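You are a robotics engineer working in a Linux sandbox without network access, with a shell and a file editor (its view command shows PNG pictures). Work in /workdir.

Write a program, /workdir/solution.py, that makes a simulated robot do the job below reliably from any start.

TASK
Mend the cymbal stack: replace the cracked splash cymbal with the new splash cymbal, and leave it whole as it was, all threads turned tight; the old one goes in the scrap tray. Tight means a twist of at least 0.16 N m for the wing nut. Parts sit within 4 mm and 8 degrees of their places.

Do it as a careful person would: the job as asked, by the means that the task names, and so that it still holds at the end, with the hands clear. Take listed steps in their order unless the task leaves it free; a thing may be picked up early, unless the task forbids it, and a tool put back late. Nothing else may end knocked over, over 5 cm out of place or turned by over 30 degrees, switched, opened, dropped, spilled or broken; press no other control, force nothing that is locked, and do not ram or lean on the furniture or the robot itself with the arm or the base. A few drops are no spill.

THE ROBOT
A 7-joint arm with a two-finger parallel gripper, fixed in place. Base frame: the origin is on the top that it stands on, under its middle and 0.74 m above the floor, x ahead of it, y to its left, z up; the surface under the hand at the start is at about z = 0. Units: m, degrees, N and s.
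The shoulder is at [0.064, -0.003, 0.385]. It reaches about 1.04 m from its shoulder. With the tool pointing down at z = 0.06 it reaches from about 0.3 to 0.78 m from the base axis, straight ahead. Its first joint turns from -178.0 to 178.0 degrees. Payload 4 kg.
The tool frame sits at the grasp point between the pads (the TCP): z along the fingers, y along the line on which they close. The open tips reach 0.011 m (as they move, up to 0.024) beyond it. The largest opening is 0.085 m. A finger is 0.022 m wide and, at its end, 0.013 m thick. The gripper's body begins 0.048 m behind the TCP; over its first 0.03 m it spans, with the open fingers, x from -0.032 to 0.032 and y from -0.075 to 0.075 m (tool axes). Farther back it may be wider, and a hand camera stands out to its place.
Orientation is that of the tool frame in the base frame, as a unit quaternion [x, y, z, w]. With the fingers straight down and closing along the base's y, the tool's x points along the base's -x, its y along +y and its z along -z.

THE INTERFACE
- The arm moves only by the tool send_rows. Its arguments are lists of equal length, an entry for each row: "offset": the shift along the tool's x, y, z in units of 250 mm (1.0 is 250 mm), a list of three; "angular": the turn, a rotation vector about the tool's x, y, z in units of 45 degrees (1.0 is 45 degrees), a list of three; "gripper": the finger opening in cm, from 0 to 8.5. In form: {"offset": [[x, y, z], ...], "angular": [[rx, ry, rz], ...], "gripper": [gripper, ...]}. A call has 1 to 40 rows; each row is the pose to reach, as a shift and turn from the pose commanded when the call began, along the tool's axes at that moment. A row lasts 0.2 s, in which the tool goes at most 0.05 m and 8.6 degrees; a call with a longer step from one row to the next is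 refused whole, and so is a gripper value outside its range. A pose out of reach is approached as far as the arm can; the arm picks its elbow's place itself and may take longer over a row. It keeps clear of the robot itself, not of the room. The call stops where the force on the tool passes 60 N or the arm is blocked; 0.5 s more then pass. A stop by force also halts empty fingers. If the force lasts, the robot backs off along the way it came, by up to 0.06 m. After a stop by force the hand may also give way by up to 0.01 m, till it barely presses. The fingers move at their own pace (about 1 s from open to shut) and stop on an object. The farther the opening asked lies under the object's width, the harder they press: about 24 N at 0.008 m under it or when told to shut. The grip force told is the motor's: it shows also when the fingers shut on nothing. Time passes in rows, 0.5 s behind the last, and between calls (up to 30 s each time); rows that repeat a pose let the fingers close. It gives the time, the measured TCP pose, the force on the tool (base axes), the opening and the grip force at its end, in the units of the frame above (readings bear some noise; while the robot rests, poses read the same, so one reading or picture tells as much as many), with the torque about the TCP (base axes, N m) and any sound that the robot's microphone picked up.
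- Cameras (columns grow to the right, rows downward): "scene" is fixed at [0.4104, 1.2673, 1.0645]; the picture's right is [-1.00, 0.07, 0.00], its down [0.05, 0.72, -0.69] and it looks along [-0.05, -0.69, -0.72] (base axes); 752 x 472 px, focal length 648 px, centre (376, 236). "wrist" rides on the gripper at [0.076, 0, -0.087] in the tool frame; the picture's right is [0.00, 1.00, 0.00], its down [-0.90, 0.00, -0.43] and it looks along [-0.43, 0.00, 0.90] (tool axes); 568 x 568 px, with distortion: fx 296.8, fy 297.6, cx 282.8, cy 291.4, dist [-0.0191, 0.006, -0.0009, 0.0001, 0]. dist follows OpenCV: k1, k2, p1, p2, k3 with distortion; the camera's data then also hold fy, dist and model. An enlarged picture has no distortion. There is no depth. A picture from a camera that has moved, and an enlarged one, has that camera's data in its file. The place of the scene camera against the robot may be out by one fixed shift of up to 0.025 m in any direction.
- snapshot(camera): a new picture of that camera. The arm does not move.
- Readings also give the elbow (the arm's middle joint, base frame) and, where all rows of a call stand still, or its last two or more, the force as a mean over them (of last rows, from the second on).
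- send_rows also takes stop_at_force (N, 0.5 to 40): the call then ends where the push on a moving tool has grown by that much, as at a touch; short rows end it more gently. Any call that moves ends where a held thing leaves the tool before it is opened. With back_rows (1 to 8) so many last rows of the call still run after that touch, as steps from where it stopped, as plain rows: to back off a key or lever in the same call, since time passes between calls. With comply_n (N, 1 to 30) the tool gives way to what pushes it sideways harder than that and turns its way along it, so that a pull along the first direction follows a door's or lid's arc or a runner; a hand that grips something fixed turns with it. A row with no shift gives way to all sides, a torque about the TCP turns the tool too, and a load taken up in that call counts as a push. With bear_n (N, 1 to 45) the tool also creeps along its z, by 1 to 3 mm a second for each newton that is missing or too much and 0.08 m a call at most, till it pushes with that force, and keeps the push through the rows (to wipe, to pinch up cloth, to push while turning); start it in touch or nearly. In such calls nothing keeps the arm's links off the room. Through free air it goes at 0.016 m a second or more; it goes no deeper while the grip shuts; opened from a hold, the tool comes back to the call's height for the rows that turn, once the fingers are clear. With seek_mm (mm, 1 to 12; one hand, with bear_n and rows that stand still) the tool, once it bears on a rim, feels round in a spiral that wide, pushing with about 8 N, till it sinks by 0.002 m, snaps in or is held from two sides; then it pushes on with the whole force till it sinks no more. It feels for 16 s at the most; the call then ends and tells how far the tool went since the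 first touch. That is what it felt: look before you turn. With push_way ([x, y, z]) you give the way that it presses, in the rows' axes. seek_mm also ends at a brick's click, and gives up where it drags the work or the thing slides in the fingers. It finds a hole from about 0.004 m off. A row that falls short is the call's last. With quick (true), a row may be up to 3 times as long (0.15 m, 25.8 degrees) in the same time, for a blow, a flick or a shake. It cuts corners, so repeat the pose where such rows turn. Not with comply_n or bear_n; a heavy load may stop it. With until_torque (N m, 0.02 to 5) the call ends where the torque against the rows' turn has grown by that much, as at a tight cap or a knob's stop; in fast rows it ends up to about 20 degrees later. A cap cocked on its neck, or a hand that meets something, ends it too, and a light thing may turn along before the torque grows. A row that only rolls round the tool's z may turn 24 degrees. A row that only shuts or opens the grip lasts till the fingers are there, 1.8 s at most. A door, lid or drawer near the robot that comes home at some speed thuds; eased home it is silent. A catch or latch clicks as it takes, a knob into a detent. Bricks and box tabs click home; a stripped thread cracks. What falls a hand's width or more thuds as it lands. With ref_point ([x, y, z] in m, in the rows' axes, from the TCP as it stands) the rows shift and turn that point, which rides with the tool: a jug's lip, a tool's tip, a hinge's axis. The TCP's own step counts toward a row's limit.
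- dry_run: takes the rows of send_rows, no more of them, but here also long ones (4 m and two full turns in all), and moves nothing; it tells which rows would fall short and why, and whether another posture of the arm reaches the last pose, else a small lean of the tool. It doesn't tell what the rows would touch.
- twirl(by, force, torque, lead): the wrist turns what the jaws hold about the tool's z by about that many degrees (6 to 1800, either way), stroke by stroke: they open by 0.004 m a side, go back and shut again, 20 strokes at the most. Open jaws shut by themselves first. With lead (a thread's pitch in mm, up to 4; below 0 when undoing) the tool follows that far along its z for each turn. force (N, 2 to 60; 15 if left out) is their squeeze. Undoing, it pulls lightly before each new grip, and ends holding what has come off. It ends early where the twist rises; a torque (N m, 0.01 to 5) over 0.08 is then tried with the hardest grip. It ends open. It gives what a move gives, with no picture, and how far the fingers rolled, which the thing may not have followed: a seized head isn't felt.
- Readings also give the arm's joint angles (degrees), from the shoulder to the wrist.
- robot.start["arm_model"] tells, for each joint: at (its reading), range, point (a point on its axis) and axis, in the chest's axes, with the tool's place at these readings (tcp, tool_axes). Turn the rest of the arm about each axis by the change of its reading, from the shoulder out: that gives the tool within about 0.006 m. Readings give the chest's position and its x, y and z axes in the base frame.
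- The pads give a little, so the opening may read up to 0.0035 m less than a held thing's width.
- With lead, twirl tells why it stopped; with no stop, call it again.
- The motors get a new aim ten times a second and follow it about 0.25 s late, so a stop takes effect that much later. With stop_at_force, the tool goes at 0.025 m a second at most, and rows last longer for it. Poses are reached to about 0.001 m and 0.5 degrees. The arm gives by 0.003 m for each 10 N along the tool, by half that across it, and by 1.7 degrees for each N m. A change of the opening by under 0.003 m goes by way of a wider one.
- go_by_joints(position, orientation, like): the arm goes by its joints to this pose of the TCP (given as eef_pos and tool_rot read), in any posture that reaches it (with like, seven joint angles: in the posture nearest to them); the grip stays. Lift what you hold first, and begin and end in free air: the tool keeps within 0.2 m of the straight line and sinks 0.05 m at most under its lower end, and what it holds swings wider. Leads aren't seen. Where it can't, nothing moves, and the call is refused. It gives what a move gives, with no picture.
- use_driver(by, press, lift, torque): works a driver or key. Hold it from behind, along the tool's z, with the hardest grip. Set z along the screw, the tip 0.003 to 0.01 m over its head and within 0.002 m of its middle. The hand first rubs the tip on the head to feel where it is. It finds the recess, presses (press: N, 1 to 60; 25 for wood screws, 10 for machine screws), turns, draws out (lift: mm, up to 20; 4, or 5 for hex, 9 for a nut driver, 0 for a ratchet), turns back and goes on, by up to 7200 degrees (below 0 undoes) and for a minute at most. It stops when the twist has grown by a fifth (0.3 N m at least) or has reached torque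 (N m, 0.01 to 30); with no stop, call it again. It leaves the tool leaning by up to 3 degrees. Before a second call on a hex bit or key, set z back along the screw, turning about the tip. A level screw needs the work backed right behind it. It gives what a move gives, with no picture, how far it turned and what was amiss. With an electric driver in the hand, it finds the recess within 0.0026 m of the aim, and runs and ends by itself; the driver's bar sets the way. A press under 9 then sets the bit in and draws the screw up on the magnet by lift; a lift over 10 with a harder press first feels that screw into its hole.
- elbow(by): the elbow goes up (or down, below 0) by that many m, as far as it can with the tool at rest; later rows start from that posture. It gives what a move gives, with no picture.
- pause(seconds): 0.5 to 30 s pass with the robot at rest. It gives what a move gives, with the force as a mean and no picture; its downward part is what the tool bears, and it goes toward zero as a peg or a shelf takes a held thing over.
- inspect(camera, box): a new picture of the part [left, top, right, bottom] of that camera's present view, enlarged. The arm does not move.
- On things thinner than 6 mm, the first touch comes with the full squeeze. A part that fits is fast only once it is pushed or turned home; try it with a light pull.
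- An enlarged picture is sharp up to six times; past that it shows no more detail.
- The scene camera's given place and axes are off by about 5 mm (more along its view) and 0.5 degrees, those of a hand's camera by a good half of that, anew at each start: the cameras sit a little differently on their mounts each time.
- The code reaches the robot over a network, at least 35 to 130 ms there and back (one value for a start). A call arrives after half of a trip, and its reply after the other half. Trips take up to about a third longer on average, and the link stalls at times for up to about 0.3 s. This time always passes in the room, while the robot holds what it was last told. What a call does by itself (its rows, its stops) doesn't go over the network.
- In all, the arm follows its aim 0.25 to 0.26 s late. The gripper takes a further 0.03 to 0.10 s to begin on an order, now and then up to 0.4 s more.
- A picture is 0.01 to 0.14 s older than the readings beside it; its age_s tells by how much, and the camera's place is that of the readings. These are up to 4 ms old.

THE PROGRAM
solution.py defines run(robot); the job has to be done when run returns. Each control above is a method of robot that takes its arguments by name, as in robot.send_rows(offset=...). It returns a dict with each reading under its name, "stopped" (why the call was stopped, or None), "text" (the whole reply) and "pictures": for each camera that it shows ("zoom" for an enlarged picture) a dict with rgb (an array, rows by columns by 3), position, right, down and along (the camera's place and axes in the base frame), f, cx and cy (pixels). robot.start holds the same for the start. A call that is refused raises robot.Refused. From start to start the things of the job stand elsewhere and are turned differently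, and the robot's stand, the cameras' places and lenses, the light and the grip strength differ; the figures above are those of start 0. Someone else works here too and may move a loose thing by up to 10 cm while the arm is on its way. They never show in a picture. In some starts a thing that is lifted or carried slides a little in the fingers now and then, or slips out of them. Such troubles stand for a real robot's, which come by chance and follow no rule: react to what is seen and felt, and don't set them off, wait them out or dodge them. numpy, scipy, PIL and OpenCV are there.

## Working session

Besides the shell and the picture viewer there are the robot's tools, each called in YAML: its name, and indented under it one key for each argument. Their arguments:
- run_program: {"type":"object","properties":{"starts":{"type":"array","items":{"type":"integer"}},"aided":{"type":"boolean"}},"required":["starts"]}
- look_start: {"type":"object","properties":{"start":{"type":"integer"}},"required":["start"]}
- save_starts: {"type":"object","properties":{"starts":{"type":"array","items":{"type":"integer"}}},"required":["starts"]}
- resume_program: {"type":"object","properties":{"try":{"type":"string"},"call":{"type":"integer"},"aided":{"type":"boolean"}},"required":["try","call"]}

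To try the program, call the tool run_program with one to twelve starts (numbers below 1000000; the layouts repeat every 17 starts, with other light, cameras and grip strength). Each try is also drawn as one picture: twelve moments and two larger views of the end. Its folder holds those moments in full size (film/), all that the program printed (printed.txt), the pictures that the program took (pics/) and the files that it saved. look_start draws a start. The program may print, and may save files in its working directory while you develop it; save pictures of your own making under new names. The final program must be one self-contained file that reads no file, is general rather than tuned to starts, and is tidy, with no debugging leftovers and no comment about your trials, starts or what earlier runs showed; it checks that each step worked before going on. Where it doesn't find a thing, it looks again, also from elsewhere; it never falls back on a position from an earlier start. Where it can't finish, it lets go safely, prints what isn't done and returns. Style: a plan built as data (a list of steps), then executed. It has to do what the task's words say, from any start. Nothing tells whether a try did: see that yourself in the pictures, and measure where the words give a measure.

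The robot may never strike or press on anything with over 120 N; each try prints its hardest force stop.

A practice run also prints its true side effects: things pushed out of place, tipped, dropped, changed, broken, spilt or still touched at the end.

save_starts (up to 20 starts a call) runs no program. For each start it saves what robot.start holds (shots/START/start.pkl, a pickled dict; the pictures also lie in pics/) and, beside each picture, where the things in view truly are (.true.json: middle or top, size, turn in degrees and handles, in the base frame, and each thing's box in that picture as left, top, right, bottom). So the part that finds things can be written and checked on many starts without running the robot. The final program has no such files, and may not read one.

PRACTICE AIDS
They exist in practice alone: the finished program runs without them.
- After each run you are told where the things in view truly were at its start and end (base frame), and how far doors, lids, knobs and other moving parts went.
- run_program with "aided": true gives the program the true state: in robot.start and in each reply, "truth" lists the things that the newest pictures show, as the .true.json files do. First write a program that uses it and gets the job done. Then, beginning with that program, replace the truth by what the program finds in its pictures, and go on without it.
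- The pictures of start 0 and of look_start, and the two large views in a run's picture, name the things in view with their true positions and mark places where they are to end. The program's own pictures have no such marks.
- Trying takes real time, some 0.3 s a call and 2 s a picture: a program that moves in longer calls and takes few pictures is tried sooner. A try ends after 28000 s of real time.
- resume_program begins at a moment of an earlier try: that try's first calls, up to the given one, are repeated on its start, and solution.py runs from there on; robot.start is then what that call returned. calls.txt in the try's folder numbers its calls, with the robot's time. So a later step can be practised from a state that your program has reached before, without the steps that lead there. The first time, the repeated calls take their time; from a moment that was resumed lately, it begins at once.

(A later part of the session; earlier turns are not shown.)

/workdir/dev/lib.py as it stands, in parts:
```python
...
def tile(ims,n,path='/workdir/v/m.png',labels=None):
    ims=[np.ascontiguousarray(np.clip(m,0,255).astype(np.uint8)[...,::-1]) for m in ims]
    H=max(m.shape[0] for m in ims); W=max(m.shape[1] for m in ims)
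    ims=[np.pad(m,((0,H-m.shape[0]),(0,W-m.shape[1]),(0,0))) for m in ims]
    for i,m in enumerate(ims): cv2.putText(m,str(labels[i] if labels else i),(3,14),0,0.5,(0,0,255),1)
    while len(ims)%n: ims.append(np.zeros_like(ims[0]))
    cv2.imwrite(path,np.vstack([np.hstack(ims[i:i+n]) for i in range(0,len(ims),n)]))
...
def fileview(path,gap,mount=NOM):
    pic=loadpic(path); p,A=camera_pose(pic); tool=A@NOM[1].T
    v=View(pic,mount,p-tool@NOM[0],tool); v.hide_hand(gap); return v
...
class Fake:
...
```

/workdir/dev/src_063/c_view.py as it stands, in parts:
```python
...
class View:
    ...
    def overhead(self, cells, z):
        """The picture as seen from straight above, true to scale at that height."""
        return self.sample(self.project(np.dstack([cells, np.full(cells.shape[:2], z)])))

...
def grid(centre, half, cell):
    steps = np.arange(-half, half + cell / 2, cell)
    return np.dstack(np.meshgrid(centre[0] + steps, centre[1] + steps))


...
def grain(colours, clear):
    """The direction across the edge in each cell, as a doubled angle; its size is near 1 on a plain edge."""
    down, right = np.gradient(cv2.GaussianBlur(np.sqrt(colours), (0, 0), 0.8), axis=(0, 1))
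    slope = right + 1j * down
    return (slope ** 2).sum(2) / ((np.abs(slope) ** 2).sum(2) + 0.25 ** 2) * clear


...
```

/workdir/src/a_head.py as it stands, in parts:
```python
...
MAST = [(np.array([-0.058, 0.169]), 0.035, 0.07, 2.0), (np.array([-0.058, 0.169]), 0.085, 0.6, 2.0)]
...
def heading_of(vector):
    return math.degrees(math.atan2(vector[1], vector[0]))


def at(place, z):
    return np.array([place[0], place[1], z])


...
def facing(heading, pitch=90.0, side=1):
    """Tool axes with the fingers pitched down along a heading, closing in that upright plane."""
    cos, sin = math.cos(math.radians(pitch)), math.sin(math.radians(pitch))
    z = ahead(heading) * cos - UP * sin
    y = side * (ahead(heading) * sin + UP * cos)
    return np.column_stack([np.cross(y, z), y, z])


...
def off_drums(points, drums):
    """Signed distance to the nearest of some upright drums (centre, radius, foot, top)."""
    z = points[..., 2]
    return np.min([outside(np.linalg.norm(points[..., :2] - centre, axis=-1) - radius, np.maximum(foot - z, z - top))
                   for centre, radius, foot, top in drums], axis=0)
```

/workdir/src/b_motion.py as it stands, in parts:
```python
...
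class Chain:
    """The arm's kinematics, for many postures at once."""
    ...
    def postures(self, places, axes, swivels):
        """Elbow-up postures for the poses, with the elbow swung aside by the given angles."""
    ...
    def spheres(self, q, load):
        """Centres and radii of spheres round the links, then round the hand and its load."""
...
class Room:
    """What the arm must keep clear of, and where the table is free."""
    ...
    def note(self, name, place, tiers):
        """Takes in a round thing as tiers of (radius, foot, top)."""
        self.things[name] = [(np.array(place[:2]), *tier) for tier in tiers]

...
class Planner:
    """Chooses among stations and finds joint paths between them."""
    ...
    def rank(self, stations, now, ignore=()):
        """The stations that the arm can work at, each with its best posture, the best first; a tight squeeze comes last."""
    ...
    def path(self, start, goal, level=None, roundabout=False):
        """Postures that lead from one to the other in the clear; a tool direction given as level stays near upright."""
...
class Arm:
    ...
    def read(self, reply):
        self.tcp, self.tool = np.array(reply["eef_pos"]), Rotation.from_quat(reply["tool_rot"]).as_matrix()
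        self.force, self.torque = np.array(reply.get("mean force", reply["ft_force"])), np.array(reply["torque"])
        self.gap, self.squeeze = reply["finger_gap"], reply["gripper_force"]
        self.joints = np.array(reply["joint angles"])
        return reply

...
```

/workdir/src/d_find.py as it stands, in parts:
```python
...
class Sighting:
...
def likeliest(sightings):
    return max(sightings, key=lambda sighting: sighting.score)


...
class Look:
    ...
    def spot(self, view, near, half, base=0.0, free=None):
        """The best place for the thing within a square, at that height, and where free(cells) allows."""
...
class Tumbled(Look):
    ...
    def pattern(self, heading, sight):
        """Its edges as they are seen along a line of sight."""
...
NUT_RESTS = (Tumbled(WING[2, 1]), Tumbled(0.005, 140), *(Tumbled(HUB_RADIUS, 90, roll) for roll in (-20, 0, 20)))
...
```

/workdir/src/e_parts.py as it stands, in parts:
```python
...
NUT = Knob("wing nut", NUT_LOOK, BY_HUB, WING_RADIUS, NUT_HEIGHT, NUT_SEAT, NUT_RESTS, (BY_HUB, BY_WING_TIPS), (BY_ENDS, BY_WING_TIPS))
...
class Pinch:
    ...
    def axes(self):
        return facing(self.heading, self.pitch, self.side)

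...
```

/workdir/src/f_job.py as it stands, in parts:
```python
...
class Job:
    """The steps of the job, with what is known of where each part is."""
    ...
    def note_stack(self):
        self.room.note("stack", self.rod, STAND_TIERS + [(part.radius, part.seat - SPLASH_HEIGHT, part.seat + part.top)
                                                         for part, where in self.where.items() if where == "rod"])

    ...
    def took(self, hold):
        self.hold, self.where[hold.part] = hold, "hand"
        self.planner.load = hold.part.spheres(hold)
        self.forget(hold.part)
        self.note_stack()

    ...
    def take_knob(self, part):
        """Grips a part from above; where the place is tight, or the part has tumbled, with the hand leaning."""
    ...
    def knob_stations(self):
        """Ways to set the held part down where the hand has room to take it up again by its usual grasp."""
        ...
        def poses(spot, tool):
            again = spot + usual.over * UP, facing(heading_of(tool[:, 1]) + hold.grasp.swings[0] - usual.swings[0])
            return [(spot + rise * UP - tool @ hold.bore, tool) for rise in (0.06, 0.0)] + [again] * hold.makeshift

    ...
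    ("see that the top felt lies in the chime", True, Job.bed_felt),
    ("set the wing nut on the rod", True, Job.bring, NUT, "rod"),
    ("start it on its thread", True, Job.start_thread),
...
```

View /workdir/runs/070_start163/film.png

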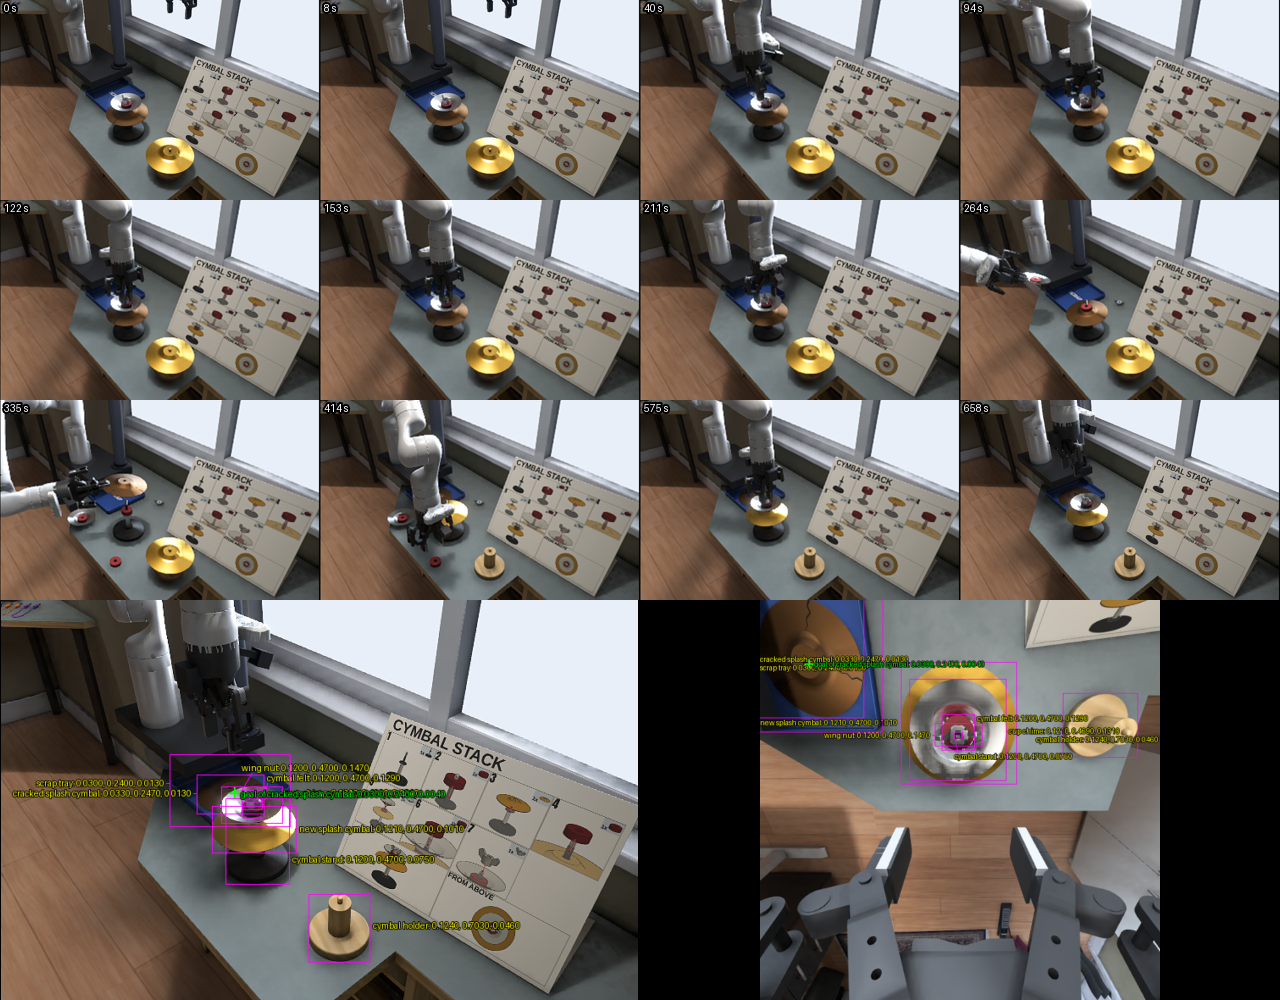

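```bash
cd /workdir && sed -n 24,44p runs/070_start163/trace.txt | cut -c1-250; ls runs/070_start163; python3 - <<'EOF'
import pickle,glob,re,sys,numpy as np
np.set_printoptions(precision=3,suppress=True,linewidth=200)
src=''.join(open(f).read() for f in sorted(glob.glob('/workdir/src/[a-y]_*.py')))
exec(src)
seen={}
for f in sorted(glob.glob('/workdir/runs/0[4-7]*/states.pkl'))+sorted(glob.glob('/workdir/shots/*/start.pkl')):
    try:
        S=pickle.load(open(f,'rb')); st=S['start'] if 'start' in S else S
    except Exception as e: continue
    n=int(re.search(r'(?:start|shots/)(\d+)',f).group(1))
    if n in seen or 'arm_model' not in st: continue
    seen[n]=st
print(len(seen))
pickle.dump({n:{k:v for k,v in st.items() if k not in('pictures','truth')} for n,st in seen.items()},open('/workdir/dev/starts_all.pkl','wb'))
out=[]
for n,st in seen.items():
    ch=Chain(st); pl=Planner(ch,Room()); q=np.array([st['joint angles']])
    c,r,l=ch.spheres(q,pl.load); m=(off_drums(c,MAST)-r)[0]
    out.append((m.min(),n,n%17,m.argmin(),np.array(st['eef_pos']),q[0].round(),np.array(st['elbow'])))
for o in sorted(out,key=lambda o:o[0])[:22]: print('%.3f'%o[0],*o[1:])
EOF
```

```text
10 12 attempt>find_stack>move [-163.0, 430.3, 391.7] h90 F[0.4, 0.2, 0.2] T-0.03 g85.0/0 the forearm leant on something, up to 8 N | hardest press of base, trunk or arm so far: 34 N | stops so far: 5 | stopped in row 1: the arm was blocked (forearm o
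   TROUBLE ("stopped in row 1: the arm was blocked (forearm on the robot's body); the commanded pose is now the measured one",)
11 12 attempt>find_stack>lookouts>room [-163.0, 430.3, 391.7] h90 F[0.4, 0.2, 0.2] T-0.03 g85.0/0 PIC5 new[124, 703, 74]/0 chime[120, 470, 131]/0 felt[120, 470, 129]/0 nut[120, 470, 147]/0 cracked[120, 470, 101]/0 
   spot r54 [115.0, 468.3, 0.0] 0.77 0.0
   spot r54 [111.0, 444.3, 0.0] 0.55 0.0
12 15 attempt>find_stack>move [-163.3, 430.7, 429.1] h90 F[0.2, 0.8, 0.5] T-0.02 g85.0/0 the forearm leant on something, up to 10 N | hardest press of base, trunk or arm so far: 34 N | stops so far: 5
13 16 attempt>find_stack>look_down>go>go [-17.5, 447.9, 436.6] h83 F[0.1, -0.8, 1.4] T0.04 g85.0/0 q[78, 24, -34, 75, 13, 86, 62] dq0 the forearm leant on something, up to 13 N | hardest press of base, trunk or arm so far: 34 N | stops so far: 5
14 18 attempt>find_stack>look_down>go>go [128.1, 466.6, 443.8] h76 F[-0.7, -0.5, -0.2] T0.0 g85.0/0 q[65, 24, -26, 71, 10, 87, 76] dq2 hardest press of base, trunk or arm so far: 34 N | stops so far: 5
   go cost 3.2 of 10 cpu 0.1
15 18 attempt>find_stack>look_down>look [128.1, 466.6, 443.8] h76 F[-0.7, -0.5, -0.2] T0.0 g85.0/0 PIC6 new[124, 703, 74]/0 chime[120, 470, 131]/0 felt[120, 470, 129]/0 nut[120, 470, 147]/0 cracked[120, 470, 101]/0 
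   spot r54 [117.0, 468.3, 0.0] 0.96 0.0
16 28 attempt>find_stack>look_down>go>go [104.4, 470.1, 442.8] h-104 F[-0.3, -0.3, 0.1] T-0.01 g85.0/0 q[71, 24, -22, 71, 8, 86, -105] dq3 hardest press of base, trunk or arm so far: 34 N | stops so far: 5
   go cost 6.2 of 5 cpu 0.1
17 28 attempt>find_stack>look_down>look [104.4, 470.1, 442.8] h-104 F[-0.3, -0.3, 0.1] T-0.01 g85.0/0 PIC7 new[124, 703, 74]/0 chime[120, 470, 131]/0 felt[120, 470, 129]/0 nut[120, 470, 147]/0 cracked[120, 470, 101]/0 
   spot r76 [119.0, 698.3, 80.5] 0.91 0.0
   spot r76 [127.0, 702.3, 80.5] 0.89 0.0
18 32 attempt>measure>go>go [78.2, 477.8, 270.8] h-104 F[0.3, 0.3, 0.2] T-0.01 g85.0/0 q[75, 32, -19, 91, 12, 59, -112] dq2 hardest press of base, trunk or arm so far: 34 N | stops so far: 5
   go cost 7.1 of 6 cpu 0.2
19 33 attempt>measure>move [78.1, 477.8, 270.5] h-104 F[-0.2, 0.0, 0.2] T0.02 g85.0/0 hardest press of base, trunk or arm so far: 34 N | stops so far: 5
20 33 attempt>measure>look [78.1, 477.8, 270.5] h-104 F[-0.2, 0.0, 0.2] T0.02 g85.0/0 PIC8 new[124, 703, 74]/0 chime[120, 470, 131]/0 felt[120, 470, 129]/0 nut[120, 470, 147]/0 cracked[120, 470, 101]/0 
21 37 attempt>measure>move [61.7, 430.3, 230.8] h-13 F[0.4, -0.7, 0.2] T-0.01 g85.0/0 hardest press of base, trunk or arm so far: 34 N | stops so far: 5
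calls.txt
film
film.png
gos.pkl
meta.json
pics
printed.txt
solution.py
states.pkl
trace.txt
92
-0.045 153 0 4 [0.002 0.493 0.363] [99. 27.  4. 79. -2. 74. 85.] [0.036 0.193 0.754]
-0.041 156 3 4 [0.005 0.46  0.414] [99. 21.  4. 79. -2. 80. 85.] [0.039 0.152 0.777]
-0.038 129 10 5 [-0.126  0.442  0.391] [ 96.  27. -26.  78.  12.  78.  58.] [0.044 0.184 0.76 ]
-0.032 163 10 5 [-0.164  0.43   0.386] [ 95.  30. -38.  77.  18.  79.  48.] [0.047 0.204 0.754]
-0.020 106 4 4 [0.017 0.459 0.342] [91. 24. -7. 88.  3. 68. 82.] [0.064 0.171 0.77 ]
-0.018 115 13 4 [0.039 0.458 0.374] [90. 22. -4. 85.  1. 73. 86.] [0.065 0.159 0.774]
-0.015 5 5 4 [0.041 0.458 0.351] [89. 23. -5. 88.  2. 69. 86.] [0.068 0.167 0.771]
-0.015 63 12 4 [0.041 0.458 0.39 ] [89. 22. -4. 83.  2. 76. 86.] [0.068 0.153 0.776]
-0.009 132 13 4 [0.057 0.456 0.398] [87. 21. -4. 82.  2. 77. 88.] [0.073 0.15  0.778]
-0.003 83 15 3 [0.123 0.501 0.335] [85. 30.  4. 80. -2. 70. 99.] [0.08  0.209 0.749]
0.000 4 4 3 [0.07  0.454 0.32 ] [84. 24. -7. 92.  3. 64. 89.] [0.084 0.171 0.769]
0.003 78 10 4 [0.108 0.447 0.402] [83. 20. -2. 83.  0. 77. 96.] [0.085 0.14  0.78 ]
0.007 82 14 4 [0.112 0.437 0.4  ] [82. 19. -2. 85.  1. 76. 96.] [0.082 0.132 0.783]
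0.007 77 9 3 [0.133 0.489 0.35 ] [81. 28.  0. 80.  0. 72. 99.] [0.094 0.193 0.757]
0.007 149 13 3 [0.083 0.452 0.311] [81. 25. -9. 93.  4. 62. 89.] [0.095 0.171 0.769]
0.012 179 9 4 [0.115 0.45  0.399] [79. 21. -5. 83.  2. 77. 95.] [0.092 0.144 0.775]
0.014 162 9 3 [0.118 0.444 0.334] [79. 23. -5. 92.  2. 66. 95.] [0.099 0.159 0.771]
0.016 116 14 4 [0.128 0.408 0.393] [79. 16. -2. 91.  0. 74. 99.] [0.086 0.108 0.788]
0.016 16 16 4 [0.142 0.437 0.408] [ 78.  19.  -2.  83.   1.  78. 100.] [0.094 0.134 0.784]
0.017 121 2 2 [0.124 0.496 0.326] [77. 30. -8. 82.  5. 68. 94.] [0.112 0.203 0.75 ]
0.017 3 3 4 [0.131 0.426 0.401] [77. 18. -4. 86.  1. 76. 98.] [0.091 0.123 0.784]
0.018 90 5 4 [0.145 0.436 0.414] [ 77.  19.  -3.  82.   1.  79. 100.] [0.096 0.136 0.784]
```

```bash
cd /workdir && grep -l "leant\|hardest press" runs/0[5-7]*/trace.txt | while read f; do echo $f $(grep -m2 "leant\|hardest press" $f | cut -c1-230); done
```

```text
runs/070_start163/trace.txt 2 3 attempt>find_stack>move [-163.3, 429.7, 387.6] h90 F[0.4, -0.5, 0.1] T0.01 g85.0/0 the forearm leant on something, up to 36 N | stops so far: 1 | stopped in row 2: the arm was blocked (forearm on the robot's body); the command 4 5 attempt>find_stack>move [-162.9, 429.9, 389.7] h90 F[-0.1, -0.2, -0.3] T0.01 g85.0/0 the forearm leant on something, up to 36 N | hardest press of base, trunk or arm so far: 31 N | stops so far: 2 | stopped in row 2: the arm w
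```

```bash
cd /workdir && cat dev/lib.py; sed -n 1,110p src/c_view.py; ls dev | tr '\n' ' '; cat runs/069_start158/pics/324_zoom.json
```

```text
import glob,pickle,sys,os,time
src=''.join(open(f).read() for f in sorted(glob.glob('/workdir/src/[a-y]_*.py')))
exec(compile(src,'sol','exec'))
np.set_printoptions(precision=2,suppress=True,linewidth=200)
def logs():
    for s in range(17):
        d=pickle.load(open(glob.glob(f'/workdir/runs/01[78]_start{s}/log.pkl')[0],'rb')); T={}
        for e in d['log']:
            for t in e['truth']: T.setdefault(t['name'],t)
        yield s,d,T
CAMERA_PLACE=np.array([0.076,0,-0.087]); CAMERA_AXES=np.array([[0.0, -0.9029, -0.4299], [1.0, 0.0, 0.0], [0.0, -0.4299, 0.9029]])
NOM=(CAMERA_PLACE,Rotation.from_matrix(CAMERA_AXES).as_matrix())
def mkview(e,mount=NOM):
    v=View(e['pic'],mount,e['tcp'],e['tool']); v.hide_hand(e['gap']); return v
def tile(ims,n,path='/workdir/v/m.png',labels=None):
    ims=[np.ascontiguousarray(np.clip(m,0,255).astype(np.uint8)[...,::-1]) for m in ims]
    H=max(m.shape[0] for m in ims); W=max(m.shape[1] for m in ims)
    ims=[np.pad(m,((0,H-m.shape[0]),(0,W-m.shape[1]),(0,0))) for m in ims]
    for i,m in enumerate(ims): cv2.putText(m,str(labels[i] if labels else i),(3,14),0,0.5,(0,0,255),1)
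    while len(ims)%n: ims.append(np.zeros_like(ims[0]))
    cv2.imwrite(path,np.vstack([np.hstack(ims[i:i+n]) for i in range(0,len(ims),n)]))
def dots(im,px,col=(0,255,0)):
    for p in np.round(px).astype(int).reshape(-1,2):
        if 0<=p[0]<im.shape[1] and 0<=p[1]<im.shape[0]: im[max(p[1]-1,0):p[1]+1,max(p[0]-1,0):p[0]+1]=col
import json
def loadpic(path):
    d=json.load(open(path.replace('.png','.json'))); d['rgb']=cv2.imread(path)[...,::-1].copy(); return d
def fileview(path,gap,mount=NOM):
    pic=loadpic(path); p,A=camera_pose(pic); tool=A@NOM[1].T
    v=View(pic,mount,p-tool@NOM[0],tool); v.hide_hand(gap); return v
def runpics(folder):
    meta=json.load(open(folder+'/meta.json')); calls=open(folder+'/calls.txt').read()
    files=sorted(f for f in glob.glob(folder+'/pics/*.png') if not os.path.basename(f).startswith('000'))
    files.sort(key=lambda f:int(os.path.basename(f).split('_')[0]))
    assert len(files)==len(meta),(len(files),len(meta))
    for m,f in zip(meta,files):
        m['file']=f; m['tcp']=np.array(m['tcp']); m['tool']=Rotation.from_quat(m['rot']).as_matrix()
        m['T']={}
        for t in m['truth']: m['T'].setdefault(t['name'],[]).append(t)
    return meta
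def metaview(m,mount=None):
    pic=loadpic(m['file']); v=View(pic,mount or [np.array(x) for x in m['mount']],m['tcp'],m['tool']); v.hide_hand(m['gap']); return v

def roomof(folder):
    M=runpics(folder); vs=[metaview(m) for m in M if m['who'].endswith(('survey>look_down>look','find_stack>look_down>look'))]
    rod=np.array([m['rod'] for m in M if m['rod']][0])
    for view in vs: view.hide(np.vstack([circle(at(rod, z), SPLASH_RADIUS + 0.006, count=24) for z in (0.085, 0.115)]))
    room=Room(); maps=map_table(vs,rod); room.chart(*maps)
    return room,vs,maps,rod
def loadgo(folder,i=-1):
    g=pickle.load(open(folder+'/gos.pkl','rb'))[i]; room=roomof(folder)[0]
    start=pickle.load(open('/workdir/shots/%d/start.pkl'%(int(folder.split('start')[1])%17),'rb'))
    room.things,room.tray,room.wall=g['things'],g['tray'],g['wall']; pl=Planner(Chain(start),room); pl.load=g['load']
    return pl,g
class Fake:
    def __init__(s,st): s.start=st
def jobof(folder):
    room,vs,maps,rod=roomof(folder); M=runpics(folder)
    job=Job(Fake(pickle.load(open('/workdir/shots/%d/start.pkl'%(int(folder.split('start')[1])%17),'rb'))))
    job.room.chart(*maps); job.rod=rod; job.note_stack(); job.note_tray(spot_tray(vs,rod))
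    job.note(NEW,at([t for m in M for t in m['truth'] if t['name']=='new splash cymbal'][0]['centre'],HOLDER_SEAT))
    q,_=job.planner.chain.postures(np.array([at(rod,0.3)]),np.array([facing(heading_of(rod))]),np.array([0])); job.arm.joints=q[0]
    return job
# ----------------------------------------------------------------------------------------------
# Pictures

def camera_pose(picture):
    axes = np.column_stack([picture[key] for key in ("right", "down", "along")])
    return np.array(picture["position"], float), Rotation.from_matrix(axes).as_matrix()


class View:
    """A picture with its camera, which rides on a mount (place, axes) on the pose (tcp, tool)."""

    def __init__(self, picture, mount, tcp=np.zeros(3), tool=np.eye(3)):
        self.rgb = np.asarray(picture["rgb"], np.float32)
        self.focal = np.array([picture["f"], picture.get("fy", picture["f"])], float)
        self.centre = np.array([picture["cx"], picture["cy"]], float)
        self.warp = np.array(picture.get("dist", np.zeros(5)), float)
        self.clear = np.pad(np.ones(np.subtract(self.rgb.shape[:2], 4), np.uint8), 2)
        self.tcp, self.tool = tcp, tool
        self.remount(mount)

    def remount(self, mount):
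        self.place, self.axes = self.tcp + self.tool @ mount[0], self.tool @ mount[1]

    def project(self, points):
        local = (points - self.place) @ self.axes
        x, y = (np.clip(local[..., i] / np.maximum(local[..., 2], 1e-3), -2, 2) for i in (0, 1))
        k1, k2, p1, p2, k3 = self.warp
        r2 = x * x + y * y
        radial = 1 + r2 * (k1 + r2 * (k2 + r2 * k3))
        bent = [x * radial + 2 * p1 * x * y + p2 * (r2 + 2 * x * x), y * radial + p1 * (r2 + 2 * y * y) + 2 * p2 * x * y]
        return np.stack(bent, axis=-1) * self.focal + self.centre

    def scale(self, points):
        """Pixels per metre at the points."""
        return self.focal[0] / np.maximum((points - self.place) @ self.axes[:, 2], 0.01)

    def hide(self, points):
        """Leaves out what a convex body covers."""
        cv2.fillConvexPoly(self.clear, cv2.convexHull(np.round(self.project(points)).astype(np.int32)), 0)

    def hide_drum(self, centre, radius, foot, top):
        self.hide(np.vstack([circle(at(centre, z), radius, count=24) for z in (foot, top)]))

    def reds(self):
        """The same view with nothing in it but how red things are, so that glints make no edges."""
        view = copy.copy(self)
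        view.rgb = np.dstack([np.maximum(self.rgb[..., 0] - self.rgb[..., 1:].max(axis=2), 0)] * 3)
        return view

    def hull(self, points, count):
        """The outline of the convex body round the points, as seen from here."""
        order = cv2.convexHull(self.project(points).astype(np.float32), returnPoints=False)[:, 0]
        corners = points[np.r_[order, order[0]]]
        along = np.r_[0, np.cumsum(np.linalg.norm(np.diff(corners, axis=0), axis=1))]
        return np.column_stack([np.interp(np.linspace(0, along[-1], count, endpoint=False), along, line) for line in corners.T])

    def hide_hand(self, gap, margin=0.0015):
        """Leaves out the palm, and the pad, heel and link of each finger."""
        half, tip = gap / 2, TIP_REACH - 0.013 * (gap / 0.085) ** 3
        bodies = [[(0.036, 0.0, 0.1, -0.064), (0.036, 0.0, 0.1, -0.08)],
                  [(0.011, half, half + 0.008, tip), (0.011, half, half + 0.014, tip - 0.04)],
                  [(0.0135, half, half + 0.04, tip - 0.034), (0.0135, half + 0.03 + 0.3 * half, 0.1, -0.07)],
                  [(0.0195, half, half + 0.02, tip - 0.04), (0.0195, 0.004 + 0.25 * half, 0.035 + half, -0.075)]]
        for side, body in itertools.product((1, -1), bodies):
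            corners = [(sign * (x + margin), side * y, z + margin) for x, inner, outer, z in body
                       for sign in (1, -1) for y in (inner - margin, outer + margin)]
            self.hide(self.tcp + np.array(corners) @ self.tool.T)

    def sample(self, pixels, image=None):
        """Colours at a table of pixels, and whether each is in plain view."""
        u, v = pixels[..., 0].astype(np.float32), pixels[..., 1].astype(np.float32)
        colours = cv2.remap(self.rgb if image is None else image, u, v, cv2.INTER_LINEAR, borderMode=cv2.BORDER_REPLICATE)
        return colours, cv2.remap(self.clear, u, v, cv2.INTER_NEAREST) > 0

    def overhead(self, cells, z):
        """The picture as seen from straight above, true to scale at that height."""
        return self.sample(self.project(np.dstack([cells, np.full(cells.shape[:2], z)])))

    def edges(self, outline, reach):
        """The strongest edge across each point of a closed outline, within reach: pixel, normal and strength."""
        pixels, scale = self.project(outline), self.scale(outline)
        along = np.roll(pixels, -1, axis=0) - np.roll(pixels, 1, axis=0)
        along /= np.linalg.norm(along, axis=1)[:, None] + 1e-9
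        normals = along[:, ::-1] * [1, -1]
        normals *= np.sign(((pixels - pixels.mean(0)) * normals).sum())
        span = max(reach * np.median(scale), 2.0)
        steps = np.arange(-span - 2, span + 2.1, 0.5)
        probes = pixels[:, None] + steps[:, None] * normals[:, None]
        strips = [self.sample(probes + k * along[:, None]) for k in (-1.5, 0, 1.5)]
        colours = ndimage.gaussian_filter1d(np.mean([strip[0] for strip in strips], axis=0), 1.6, axis=1, order=1)
        slope = 2 * np.linalg.norm(colours, axis=2) * strips[1][1]
        peaks = (slope[:, 1:-1] >= slope[:, :-2]) & (slope[:, 1:-1] > slope[:, 2:]) & (np.abs(steps[1:-1]) <= span)
        rating = np.sqrt(slope[:, 1:-1]) * peaks * (1 - 0.4 * (steps[1:-1] / (span + 2)) ** 2)
        rows, best = np.arange(len(pixels)), rating.argmax(axis=1) + 1
        before, peak, after = (slope[rows, best + k] for k in (-1, 0, 1))
        offset = steps[best] + 0.25 * (after - before) / np.maximum(2 * peak - before - after, 1e-6) * (rating.max(axis=1) > 0)
        strength = peak * (rating.max(axis=1) > 0) * (before * after > 0)
        return pixels + offset[:, None] * normals, normals, strength, strips[1][1][:, len(steps) // 2]


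def grid(centre, half, cell):
    steps = np.arange(-half, half + cell / 2, cell)
    return np.dstack(np.meshgrid(centre[0] + steps, centre[1] + steps))


def circle(centre, radius, axes=np.eye(3), count=120):
    angles = np.linspace(0, 2 * np.pi, count, endpoint=False)
    return centre + radius * np.column_stack([np.cos(angles), np.sin(angles)]) @ axes[:, :2].T


base.py build.sh chart.py collect.py ed.py emu.py final_064.py final_069.py lib.py mk.py mont.py mounts.pkl ortho.py pics.py probe.py rp.py src_032 src_046 src_050 src_060 src_063 starts_all.pkl sum.py t1.py t10.py t11.py t12.py t13.py t14.py t15.py t16.py t17.py t18.py t19.py t2.py t20.py t21.py t22.py t23.py t24.py t25.py t26.py t27.py t28.py t29.py t3.py t30.py t31.py t32.py t33.py t34.py t35.py t36.py t37.py t38.py t4.py t40.py t41.py t42.py t43.py t44.py t45.py t46.py t47.py t48.py t49.py t5.py t50.py t51.py t52.py t53.py t54.py t55.py t56.py t57.py t58.py t59.py t6.py t60.py t61.py t62.py t63.py t64.py t65.py t66.py t67.py t7.py t8.py t9.py t_keys.py tr.sh x1.py x10.py x11.py x12.py x2.py x3.py x4.py x5.py x6.py x7.py x8.py x9.py {"position": [0.5106, 0.272, 0.3411], "right": [0.5032, 0.8641, 0.0009], "down": [0.7797, -0.4546, 0.4307], "along": [0.3726, -0.2161, -0.9025], "f": 1595.6, "cx": 318.1, "cy": 1004.5, "age_s": 0.051}
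```

```bash
cd /workdir && cat > dev/t68.py <<'EOF'
import sys; sys.path.insert(0,'/workdir/dev')
from lib import *
S=pickle.load(open('/workdir/runs/070_start158/states.pkl','rb'))
st=S['set the wing nut on the rod']; mount=st['mount']; print('parked',st['places'],st['wall'],st['tray'])
f='/workdir/runs/069_start158/pics/%03d_zoom.png'
ims=[]
for n in (321,324,331,429,433,438,447,450,459,462,471,474,482,486,494,497):
    v=fileview(f%n,0.062,mount)
    h,w=v.rgb.shape[:2]; ray=v.axes@np.r_[(np.array([w/2,h/2])-v.centre)/v.focal,1]; near=at(v.place-ray*(v.place[2]-0.011)/ray[2],0)
    r=[l.spot(v,near,0.015,0.0) for l in NUT_RESTS]; b=likeliest(r)
    print(n,b.place*1e3,b.heading,b.tilt,' '.join(f'{x.score:.2f}/{x.heading:.0f}' for x in r))
    if n in(321,324,331,429,433,447):
        l=NUT_RESTS[r.index(b)] if 0 else NUT_RESTS[int(np.argmax([x.score for x in r]))]
        cells=grid(b.place,0.03,l.cell); col,cl=v.overhead(cells,l.height); g=grain(col,cl); p=l.pattern(b.heading,b.place-v.place)
        up=lambda m:cv2.resize(np.float32(m),(260,260))
        ims+=[up(col*1.8),up(np.dstack([np.abs(g)/np.abs(g).max()*255]*3)),up(np.dstack([np.abs(p)/np.abs(p).max()*255]*3))]
tile(ims,6)
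EOF
python3 dev/t68.py; sed -n 110,182p src/c_view.py
```

```text
parked {'wing nut': array([0.55, 0.23, 0.  ])} (array([ 0.71, -0.71]), np.float64(0.38466608896548193)) (array([0.63, 0.45]), 45)
321 [518.38 264.38   0.  ] 240.0 90 0.25/108 0.26/354 0.39/240 0.38/240 0.39/240
324 [516.91 264.03   0.  ] 240.0 90 0.20/18 0.17/126 0.35/240 0.34/240 0.35/240
331 [518.65 264.65   0.  ] 240.0 90 0.21/120 0.22/12 0.41/240 0.40/240 0.40/240
429 [690.47 302.26   0.  ] 114.0 90 0.26/252 0.27/348 0.38/114 0.34/114 0.35/114
433 [691.83 300.74   0.  ] 114.0 90 0.25/258 0.26/36 0.41/114 0.41/114 0.41/114
438 [690.34 301.29   0.  ] 108.0 90 0.28/72 0.30/162 0.47/108 0.41/108 0.35/114
447 [690.48 301.58   0.  ] 108.0 90 0.29/72 0.26/114 0.42/108 0.41/108 0.44/108
450 [689.89 302.57   0.  ] 108.0 90 0.25/72 0.27/54 0.47/108 0.43/108 0.45/108
459 [691.17 301.81   0.  ] 108.0 90 0.29/72 0.25/114 0.42/108 0.40/108 0.43/108
462 [690.16 303.34   0.  ] 108.0 90 0.26/252 0.27/48 0.48/108 0.42/108 0.45/108
471 [691.31 301.76   0.  ] 108.0 90 0.29/72 0.25/108 0.43/108 0.40/108 0.43/108
474 [690.15 303.08   0.  ] 108.0 90 0.25/252 0.29/48 0.48/108 0.43/108 0.45/108
482 [691.05 301.37   0.  ] 108.0 90 0.29/72 0.26/114 0.42/114 0.39/108 0.42/108
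486 [690.34 303.13   0.  ] 108.0 90 0.25/252 0.27/54 0.49/108 0.43/108 0.46/108
494 [691.31 301.5    0.  ] 108.0 90 0.29/252 0.25/114 0.42/114 0.39/108 0.42/108
497 [690.14 302.7    0.  ] 108.0 90 0.26/252 0.27/48 0.49/108 0.44/108 0.47/108

def tint(colours):
    """Hue in degrees (red is 0), saturation and brightness."""
    hsv = cv2.cvtColor(np.ascontiguousarray(colours, np.float32) / 255, cv2.COLOR_RGB2HSV)
    return (hsv[..., 0] + 90) % 360 - 90, hsv[..., 1], hsv[..., 2]


def painted(colours, paint):
    """Where the colours are those of a paint: a range of hue, and a least saturation."""
    hue, saturation, brightness = tint(colours)
    return (hue > paint[0]) & (hue < paint[1]) & (saturation > paint[2]) & (brightness > 0.1)


def grain(colours, clear):
    """The direction across the edge in each cell, as a doubled angle; its size is near 1 on a plain edge."""
    down, right = np.gradient(cv2.GaussianBlur(np.sqrt(colours), (0, 0), 0.8), axis=(0, 1))
    slope = right + 1j * down
    return (slope ** 2).sum(2) / ((np.abs(slope) ** 2).sum(2) + 0.25 ** 2) * clear


def offsets(reach, cell):
    return grid((0, 0), (math.ceil(reach / cell) + 1) * cell, cell) @ [1, 1j]


def band(distance, low, high, cell):
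    return np.clip(np.minimum(distance - low, high - distance) / cell + 0.5, 0, 1)


def ring_pattern(radius, cell):
    spots = offsets(radius + cell, cell)
    return band(np.abs(spots), radius - cell, radius + cell, cell) * np.exp(2j * np.angle(spots))


def wing_pattern(heading, cell):
    way = np.exp(1j * math.radians(heading))
    spots = offsets(WING_RADIUS, cell) / way
    return (-way ** 2 * band(np.abs(spots.real), HUB_RADIUS + 0.002, WING_RADIUS - 0.001, cell)
            * band(np.abs(spots.imag), WING_THICKNESS / 2 - cell, WING_THICKNESS / 2 + cell, cell))


def match(field, pattern):
    """For each cell, how well the pattern round it agrees with the field (1 is fully)."""
    kernel = np.conj(pattern[::-1, ::-1]) / np.abs(pattern).sum()
    return signal.fftconvolve(field.astype(np.complex64), kernel.astype(np.complex64), "same").real


def fit_outlines(outlines, guess, spread, reaches, noise=0.0003):
    """Fits outlines to the edges in their pictures.

    outlines(values) lists (view, points, swell); guess and spread tell what is known of the values beforehand.
    Gives the values, their uncertainty, and for each outline the share of it that lies on an edge.
    """
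    values = np.array(guess, float)
    for reach in reaches:
        found = [view.edges(points, reach) for view, points, _ in outlines(values)]

        def gaps(trial):
            return [((view.project(points) - pixels) * normals).sum(1) / view.scale(points) + swell
                    for (view, points, swell), (pixels, normals, _, _) in zip(outlines(trial), found)]

        weights = np.concatenate([np.clip((strength - 1.5) / 6, 0, 1) for _, _, strength, _ in found])
        width = max(reach / 4, noise)
        for _ in range(4):
            miss = np.concatenate(gaps(values))
            jac = np.column_stack([np.concatenate(gaps(values + 0.01 * step)) - miss for step in np.diag(spread)]) / 0.01
            trust = weights / (1 + (miss / width) ** 2) ** 2 / (3 * width) ** 2
            information = jac.T @ (jac * trust[:, None]) + np.eye(len(values))
            values = values - spread * np.linalg.solve(information, jac.T @ (trust * miss) + (values - guess) / spread)
    shares = [((np.abs(gap) < 2 * noise) & (strength > 3) & seen).sum() / max(seen.sum(), 0.3 * len(seen))
              for gap, (_, _, strength, seen) in zip(gaps(values), found)]
    return values, spread * np.sqrt(np.diag(np.linalg.inv(information))), shares
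```

View /workdir/v/m.png

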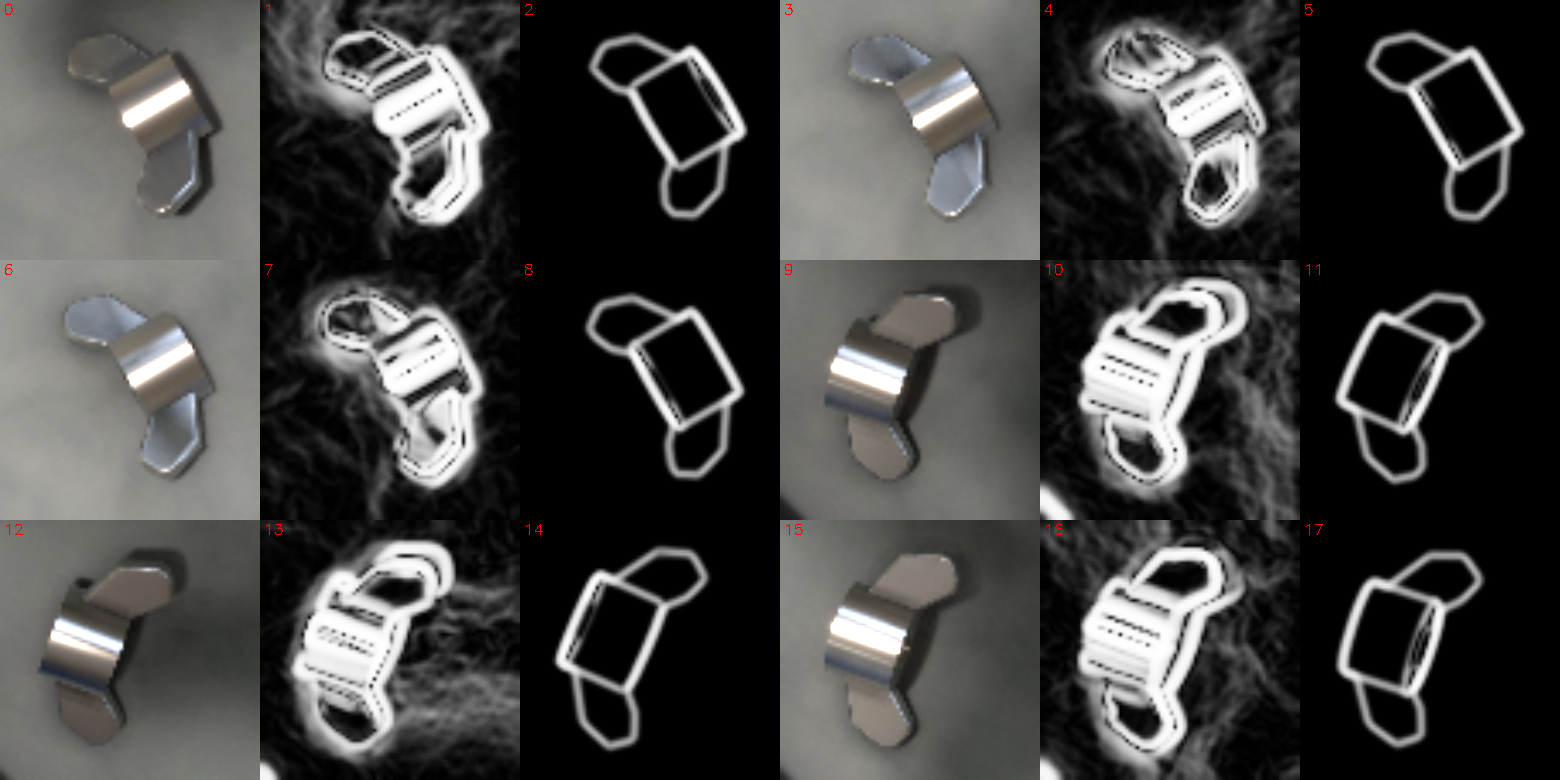

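```bash
cd /workdir && cat > dev/t69.py <<'EOF'
import sys; sys.path.insert(0,'/workdir/dev')
from lib import *
def jobfrom(run,title):
    S=pickle.load(open('/workdir/runs/%s/states.pkl'%run,'rb')); st,gr,start=S[title],S['grids'],S['start']
    start['pictures']['wrist']['rgb'] = np.zeros((568, 568, 3), 'u1')
    job=Job(Fake(start))
    P = {p.name: p for p in globals().values() if isinstance(p, Part)}
    for k in ('where', 'places', 'lanes', 'sides'): getattr(job, k).update({P[a]: b for a, b in st[k].items()})
    job.rod, job.eye.mount = st['rod'], st['mount']; r = job.room; r.things, r.tray, r.wall = st['things'], st['tray'], st['wall']
    un = lambda m: np.unpackbits(m)[:gr['shape'][0] * gr['shape'][1]].reshape(gr['shape']) > 0
    r.cells = grid(gr['cell0'], 0.75, Room.CELL); r.table_margin = ndimage.distance_transform_edt(un(gr['table'])) * Room.CELL
    r.tall_distance = ndimage.distance_transform_edt(~un(gr['tall'])) * Room.CELL if un(gr['tall']).any() else np.ones(gr['shape']); r.unseen = gr['unseen'] / 25
    r.table_top = cv2.fillConvexPoly(np.zeros(gr['shape'], np.float32), cv2.convexHull(np.argwhere(un(gr['table']))[:, ::-1].astype(np.int32)), 1.0); job.note_stack()
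    q,_=job.planner.chain.postures(np.array([at(job.rod,0.35)]),np.array([facing(heading_of(job.rod))]),np.array([0])); job.arm.joints=q[0]
    return job
def desc(s):
    h=s.way; ax=s.poses[1][1]
    return f"cost {s.cost:.1f} grasp {h.grasp.opened} lean {np.degrees(np.arccos(-ax[2,2])):.0f} toward {heading_of(-ax[:,2]):.0f} y-heading {heading_of(ax[:,1]):.0f} tcp {s.poses[1][0]*1e3} put-lean {np.degrees(np.arccos(np.clip(-h.axes.T[2,2],-1,1))):.0f} bore {h.bore*1e3}"
if __name__=='__main__':
  for place,hd in (([.5186,.2646,0],240),([.6903,.3025,0],108)):
    job=jobfrom('070_start158','set the wing nut on the rod'); job.where[NUT]='astray'
    sg=Sighting(np.array(place),0.45,hd,90); job.note(NUT,sg.place)
    job.locate=lambda p:sg
    class Stop(Exception): pass
    def go(stations,ignore=(),level=None):
        R=job.planner.rank(stations,job.arm.joints,ignore)
        for s in R[:8]: print('  ',desc(s))
        raise Stop(R)
    job.arm.go=go
    try: job.take_knob(NUT)
    except Stop as e: R=e.args[0]
    job.took(R[0].way); print('park:')
    for s in job.planner.rank(job.knob_stations(),job.arm.joints,())[:4]: print('  ',round(s.cost,1),s.poses[1][0]*1e3,s.poses[1][1][:,2])
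EOF
python3 dev/t69.py; grep -l "take_knob" runs/06*/trace.txt | xargs grep -l "spot t90" | head -0; grep -c "" /dev/null; grep -h "TROUBLE" runs/0[5-7]*/trace.txt | sort | uniq -c | sort -rn | head -30
```

```text
   cost 51.8 grasp 0.068 lean 12 toward -30 y-heading 60 tcp [520.73 263.37  23.77] put-lean 50 bore [-8.36  0.   28.65]
   cost 57.3 grasp 0.068 lean 0 toward 60 y-heading -120 tcp [518.6 264.6  22. ] put-lean 25 bore [ 2.11 -0.   26.53]
   cost 65.7 grasp 0.068 lean 25 toward -30 y-heading 60 tcp [522.03 262.62  24.45] put-lean 50 bore [-10.57   0.    27.04]
   cost 65.7 grasp 0.068 lean 12 toward -30 y-heading -120 tcp [520.73 263.37  23.77] put-lean 25 bore [ 3.64 -0.   26.12]
   cost 72.1 grasp 0.05 lean 0 toward 150 y-heading -30 tcp [518.6 264.6  27. ] put-lean 0 bore [ 0. -0. 27.]
   cost 72.7 grasp 0.05 lean 0 toward -30 y-heading 150 tcp [518.6 264.6  27. ] put-lean 0 bore [-0. -0. 27.]
   cost 77.5 grasp 0.05 lean 12 toward 60 y-heading -30 tcp [519.83 266.73  28.77] put-lean 12 bore [ 3.58  0.   28.66]
   cost 78.1 grasp 0.05 lean 12 toward 60 y-heading 150 tcp [519.83 266.73  28.77] put-lean 12 bore [-3.58 -0.   28.66]
park:
   7.3 [566.52 219.34  24.82] [ 0.2  -0.74 -0.64]
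   7.7 [566.52 244.34  24.82] [ 0.2  -0.74 -0.64]
   8.0 [541.52 269.34  24.82] [ 0.2  -0.74 -0.64]
   9.1 [541.52 244.34  24.82] [ 0.2  -0.74 -0.64]
   cost 45.9 grasp 0.068 lean 0 toward 108 y-heading -72 tcp [690.3 302.5  22. ] put-lean 50 bore [-7.66 -0.   28.43]
   cost 56.2 grasp 0.068 lean 12 toward -162 y-heading -72 tcp [687.96 301.74  23.77] put-lean 50 bore [-8.36  0.   28.65]
   cost 63.2 grasp 0.068 lean 0 toward -72 y-heading 108 tcp [690.3 302.5  22. ] put-lean 25 bore [ 2.11 -0.   26.53]
   cost 68.5 grasp 0.068 lean 25 toward -162 y-heading -72 tcp [686.53 301.28  24.45] put-lean 50 bore [-10.57  -0.    27.04]
   cost 72.9 grasp 0.068 lean 12 toward -162 y-heading 108 tcp [687.96 301.74  23.77] put-lean 25 bore [ 3.64 -0.   26.12]
   cost 73.2 grasp 0.05 lean 0 toward -162 y-heading 18 tcp [690.3 302.5  27. ] put-lean 0 bore [-0. -0. 27.]
   cost 74.1 grasp 0.05 lean 12 toward 108 y-heading 18 tcp [689.54 304.84  28.77] put-lean 12 bore [ 3.58  0.   28.66]
   cost 77.6 grasp 0.05 lean 12 toward 108 y-heading -162 tcp [689.54 304.84  28.77] put-lean 12 bore [-3.58 -0.   28.66]
park:
   6.6 [565.6  244.36  24.14] [ 0.24 -0.73 -0.64]
   7.0 [565.6  219.36  24.14] [ 0.24 -0.73 -0.64]
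   8.0 [590.6  219.36  24.14] [ 0.24 -0.73 -0.64]
   9.3 [565.6  269.36  24.14] [ 0.24 -0.73 -0.64]
0
     68    TROUBLE ('no clear way for the arm',)
     12    TROUBLE ('the top felt is not to be seen',)
      6    TROUBLE ('the top felt had to be set down to be taken anew',)
      6    TROUBLE ('the middle felt had to be set down to be taken anew',)
      4    TROUBLE ('the fingers missed the wing nut',)
      3    TROUBLE ('the wing nut had to be set down to be taken anew',)
      3    TROUBLE ('the part left the fingers',)
      3    TROUBLE ('the new splash may no longer be where it was',)
      3    TROUBLE ('the middle felt did not come down on the table',)
      3    TROUBLE ("stopped in row 2: the arm was blocked (forearm on the robot's body); the commanded pose is now the measured one",)
      2    TROUBLE ('anew',)
      2    TROUBLE ("stopped in row 1: the arm was blocked (forearm on the robot's body); the commanded pose is now the measured one",)
      1    TROUBLE ('the wing nut is not in the fingers',)
      1    TROUBLE ('the scrap tray is no longer where it was',)
      1    TROUBLE ('the pictures of the stack do not agree',)
      1    TROUBLE ('the middle felt may no longer be where it was',)
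      1    TROUBLE ('the middle felt is not in the fingers',)
      1    TROUBLE ('the force on the tool passed its limit at 60 N (the readings are from after the stop); the commanded pose is now the measured one',)
      1    TROUBLE ('the fingers touched something on the way to the top felt',)
      1    TROUBLE ('the fingers missed the middle felt',)
      1    TROUBLE ('the cracked splash may no longer be where it was',)
      1    TROUBLE ('the chime is not in the fingers',)
      1    TROUBLE ('a pose was out of reach',)xargs: grep: terminated by signal 13
```

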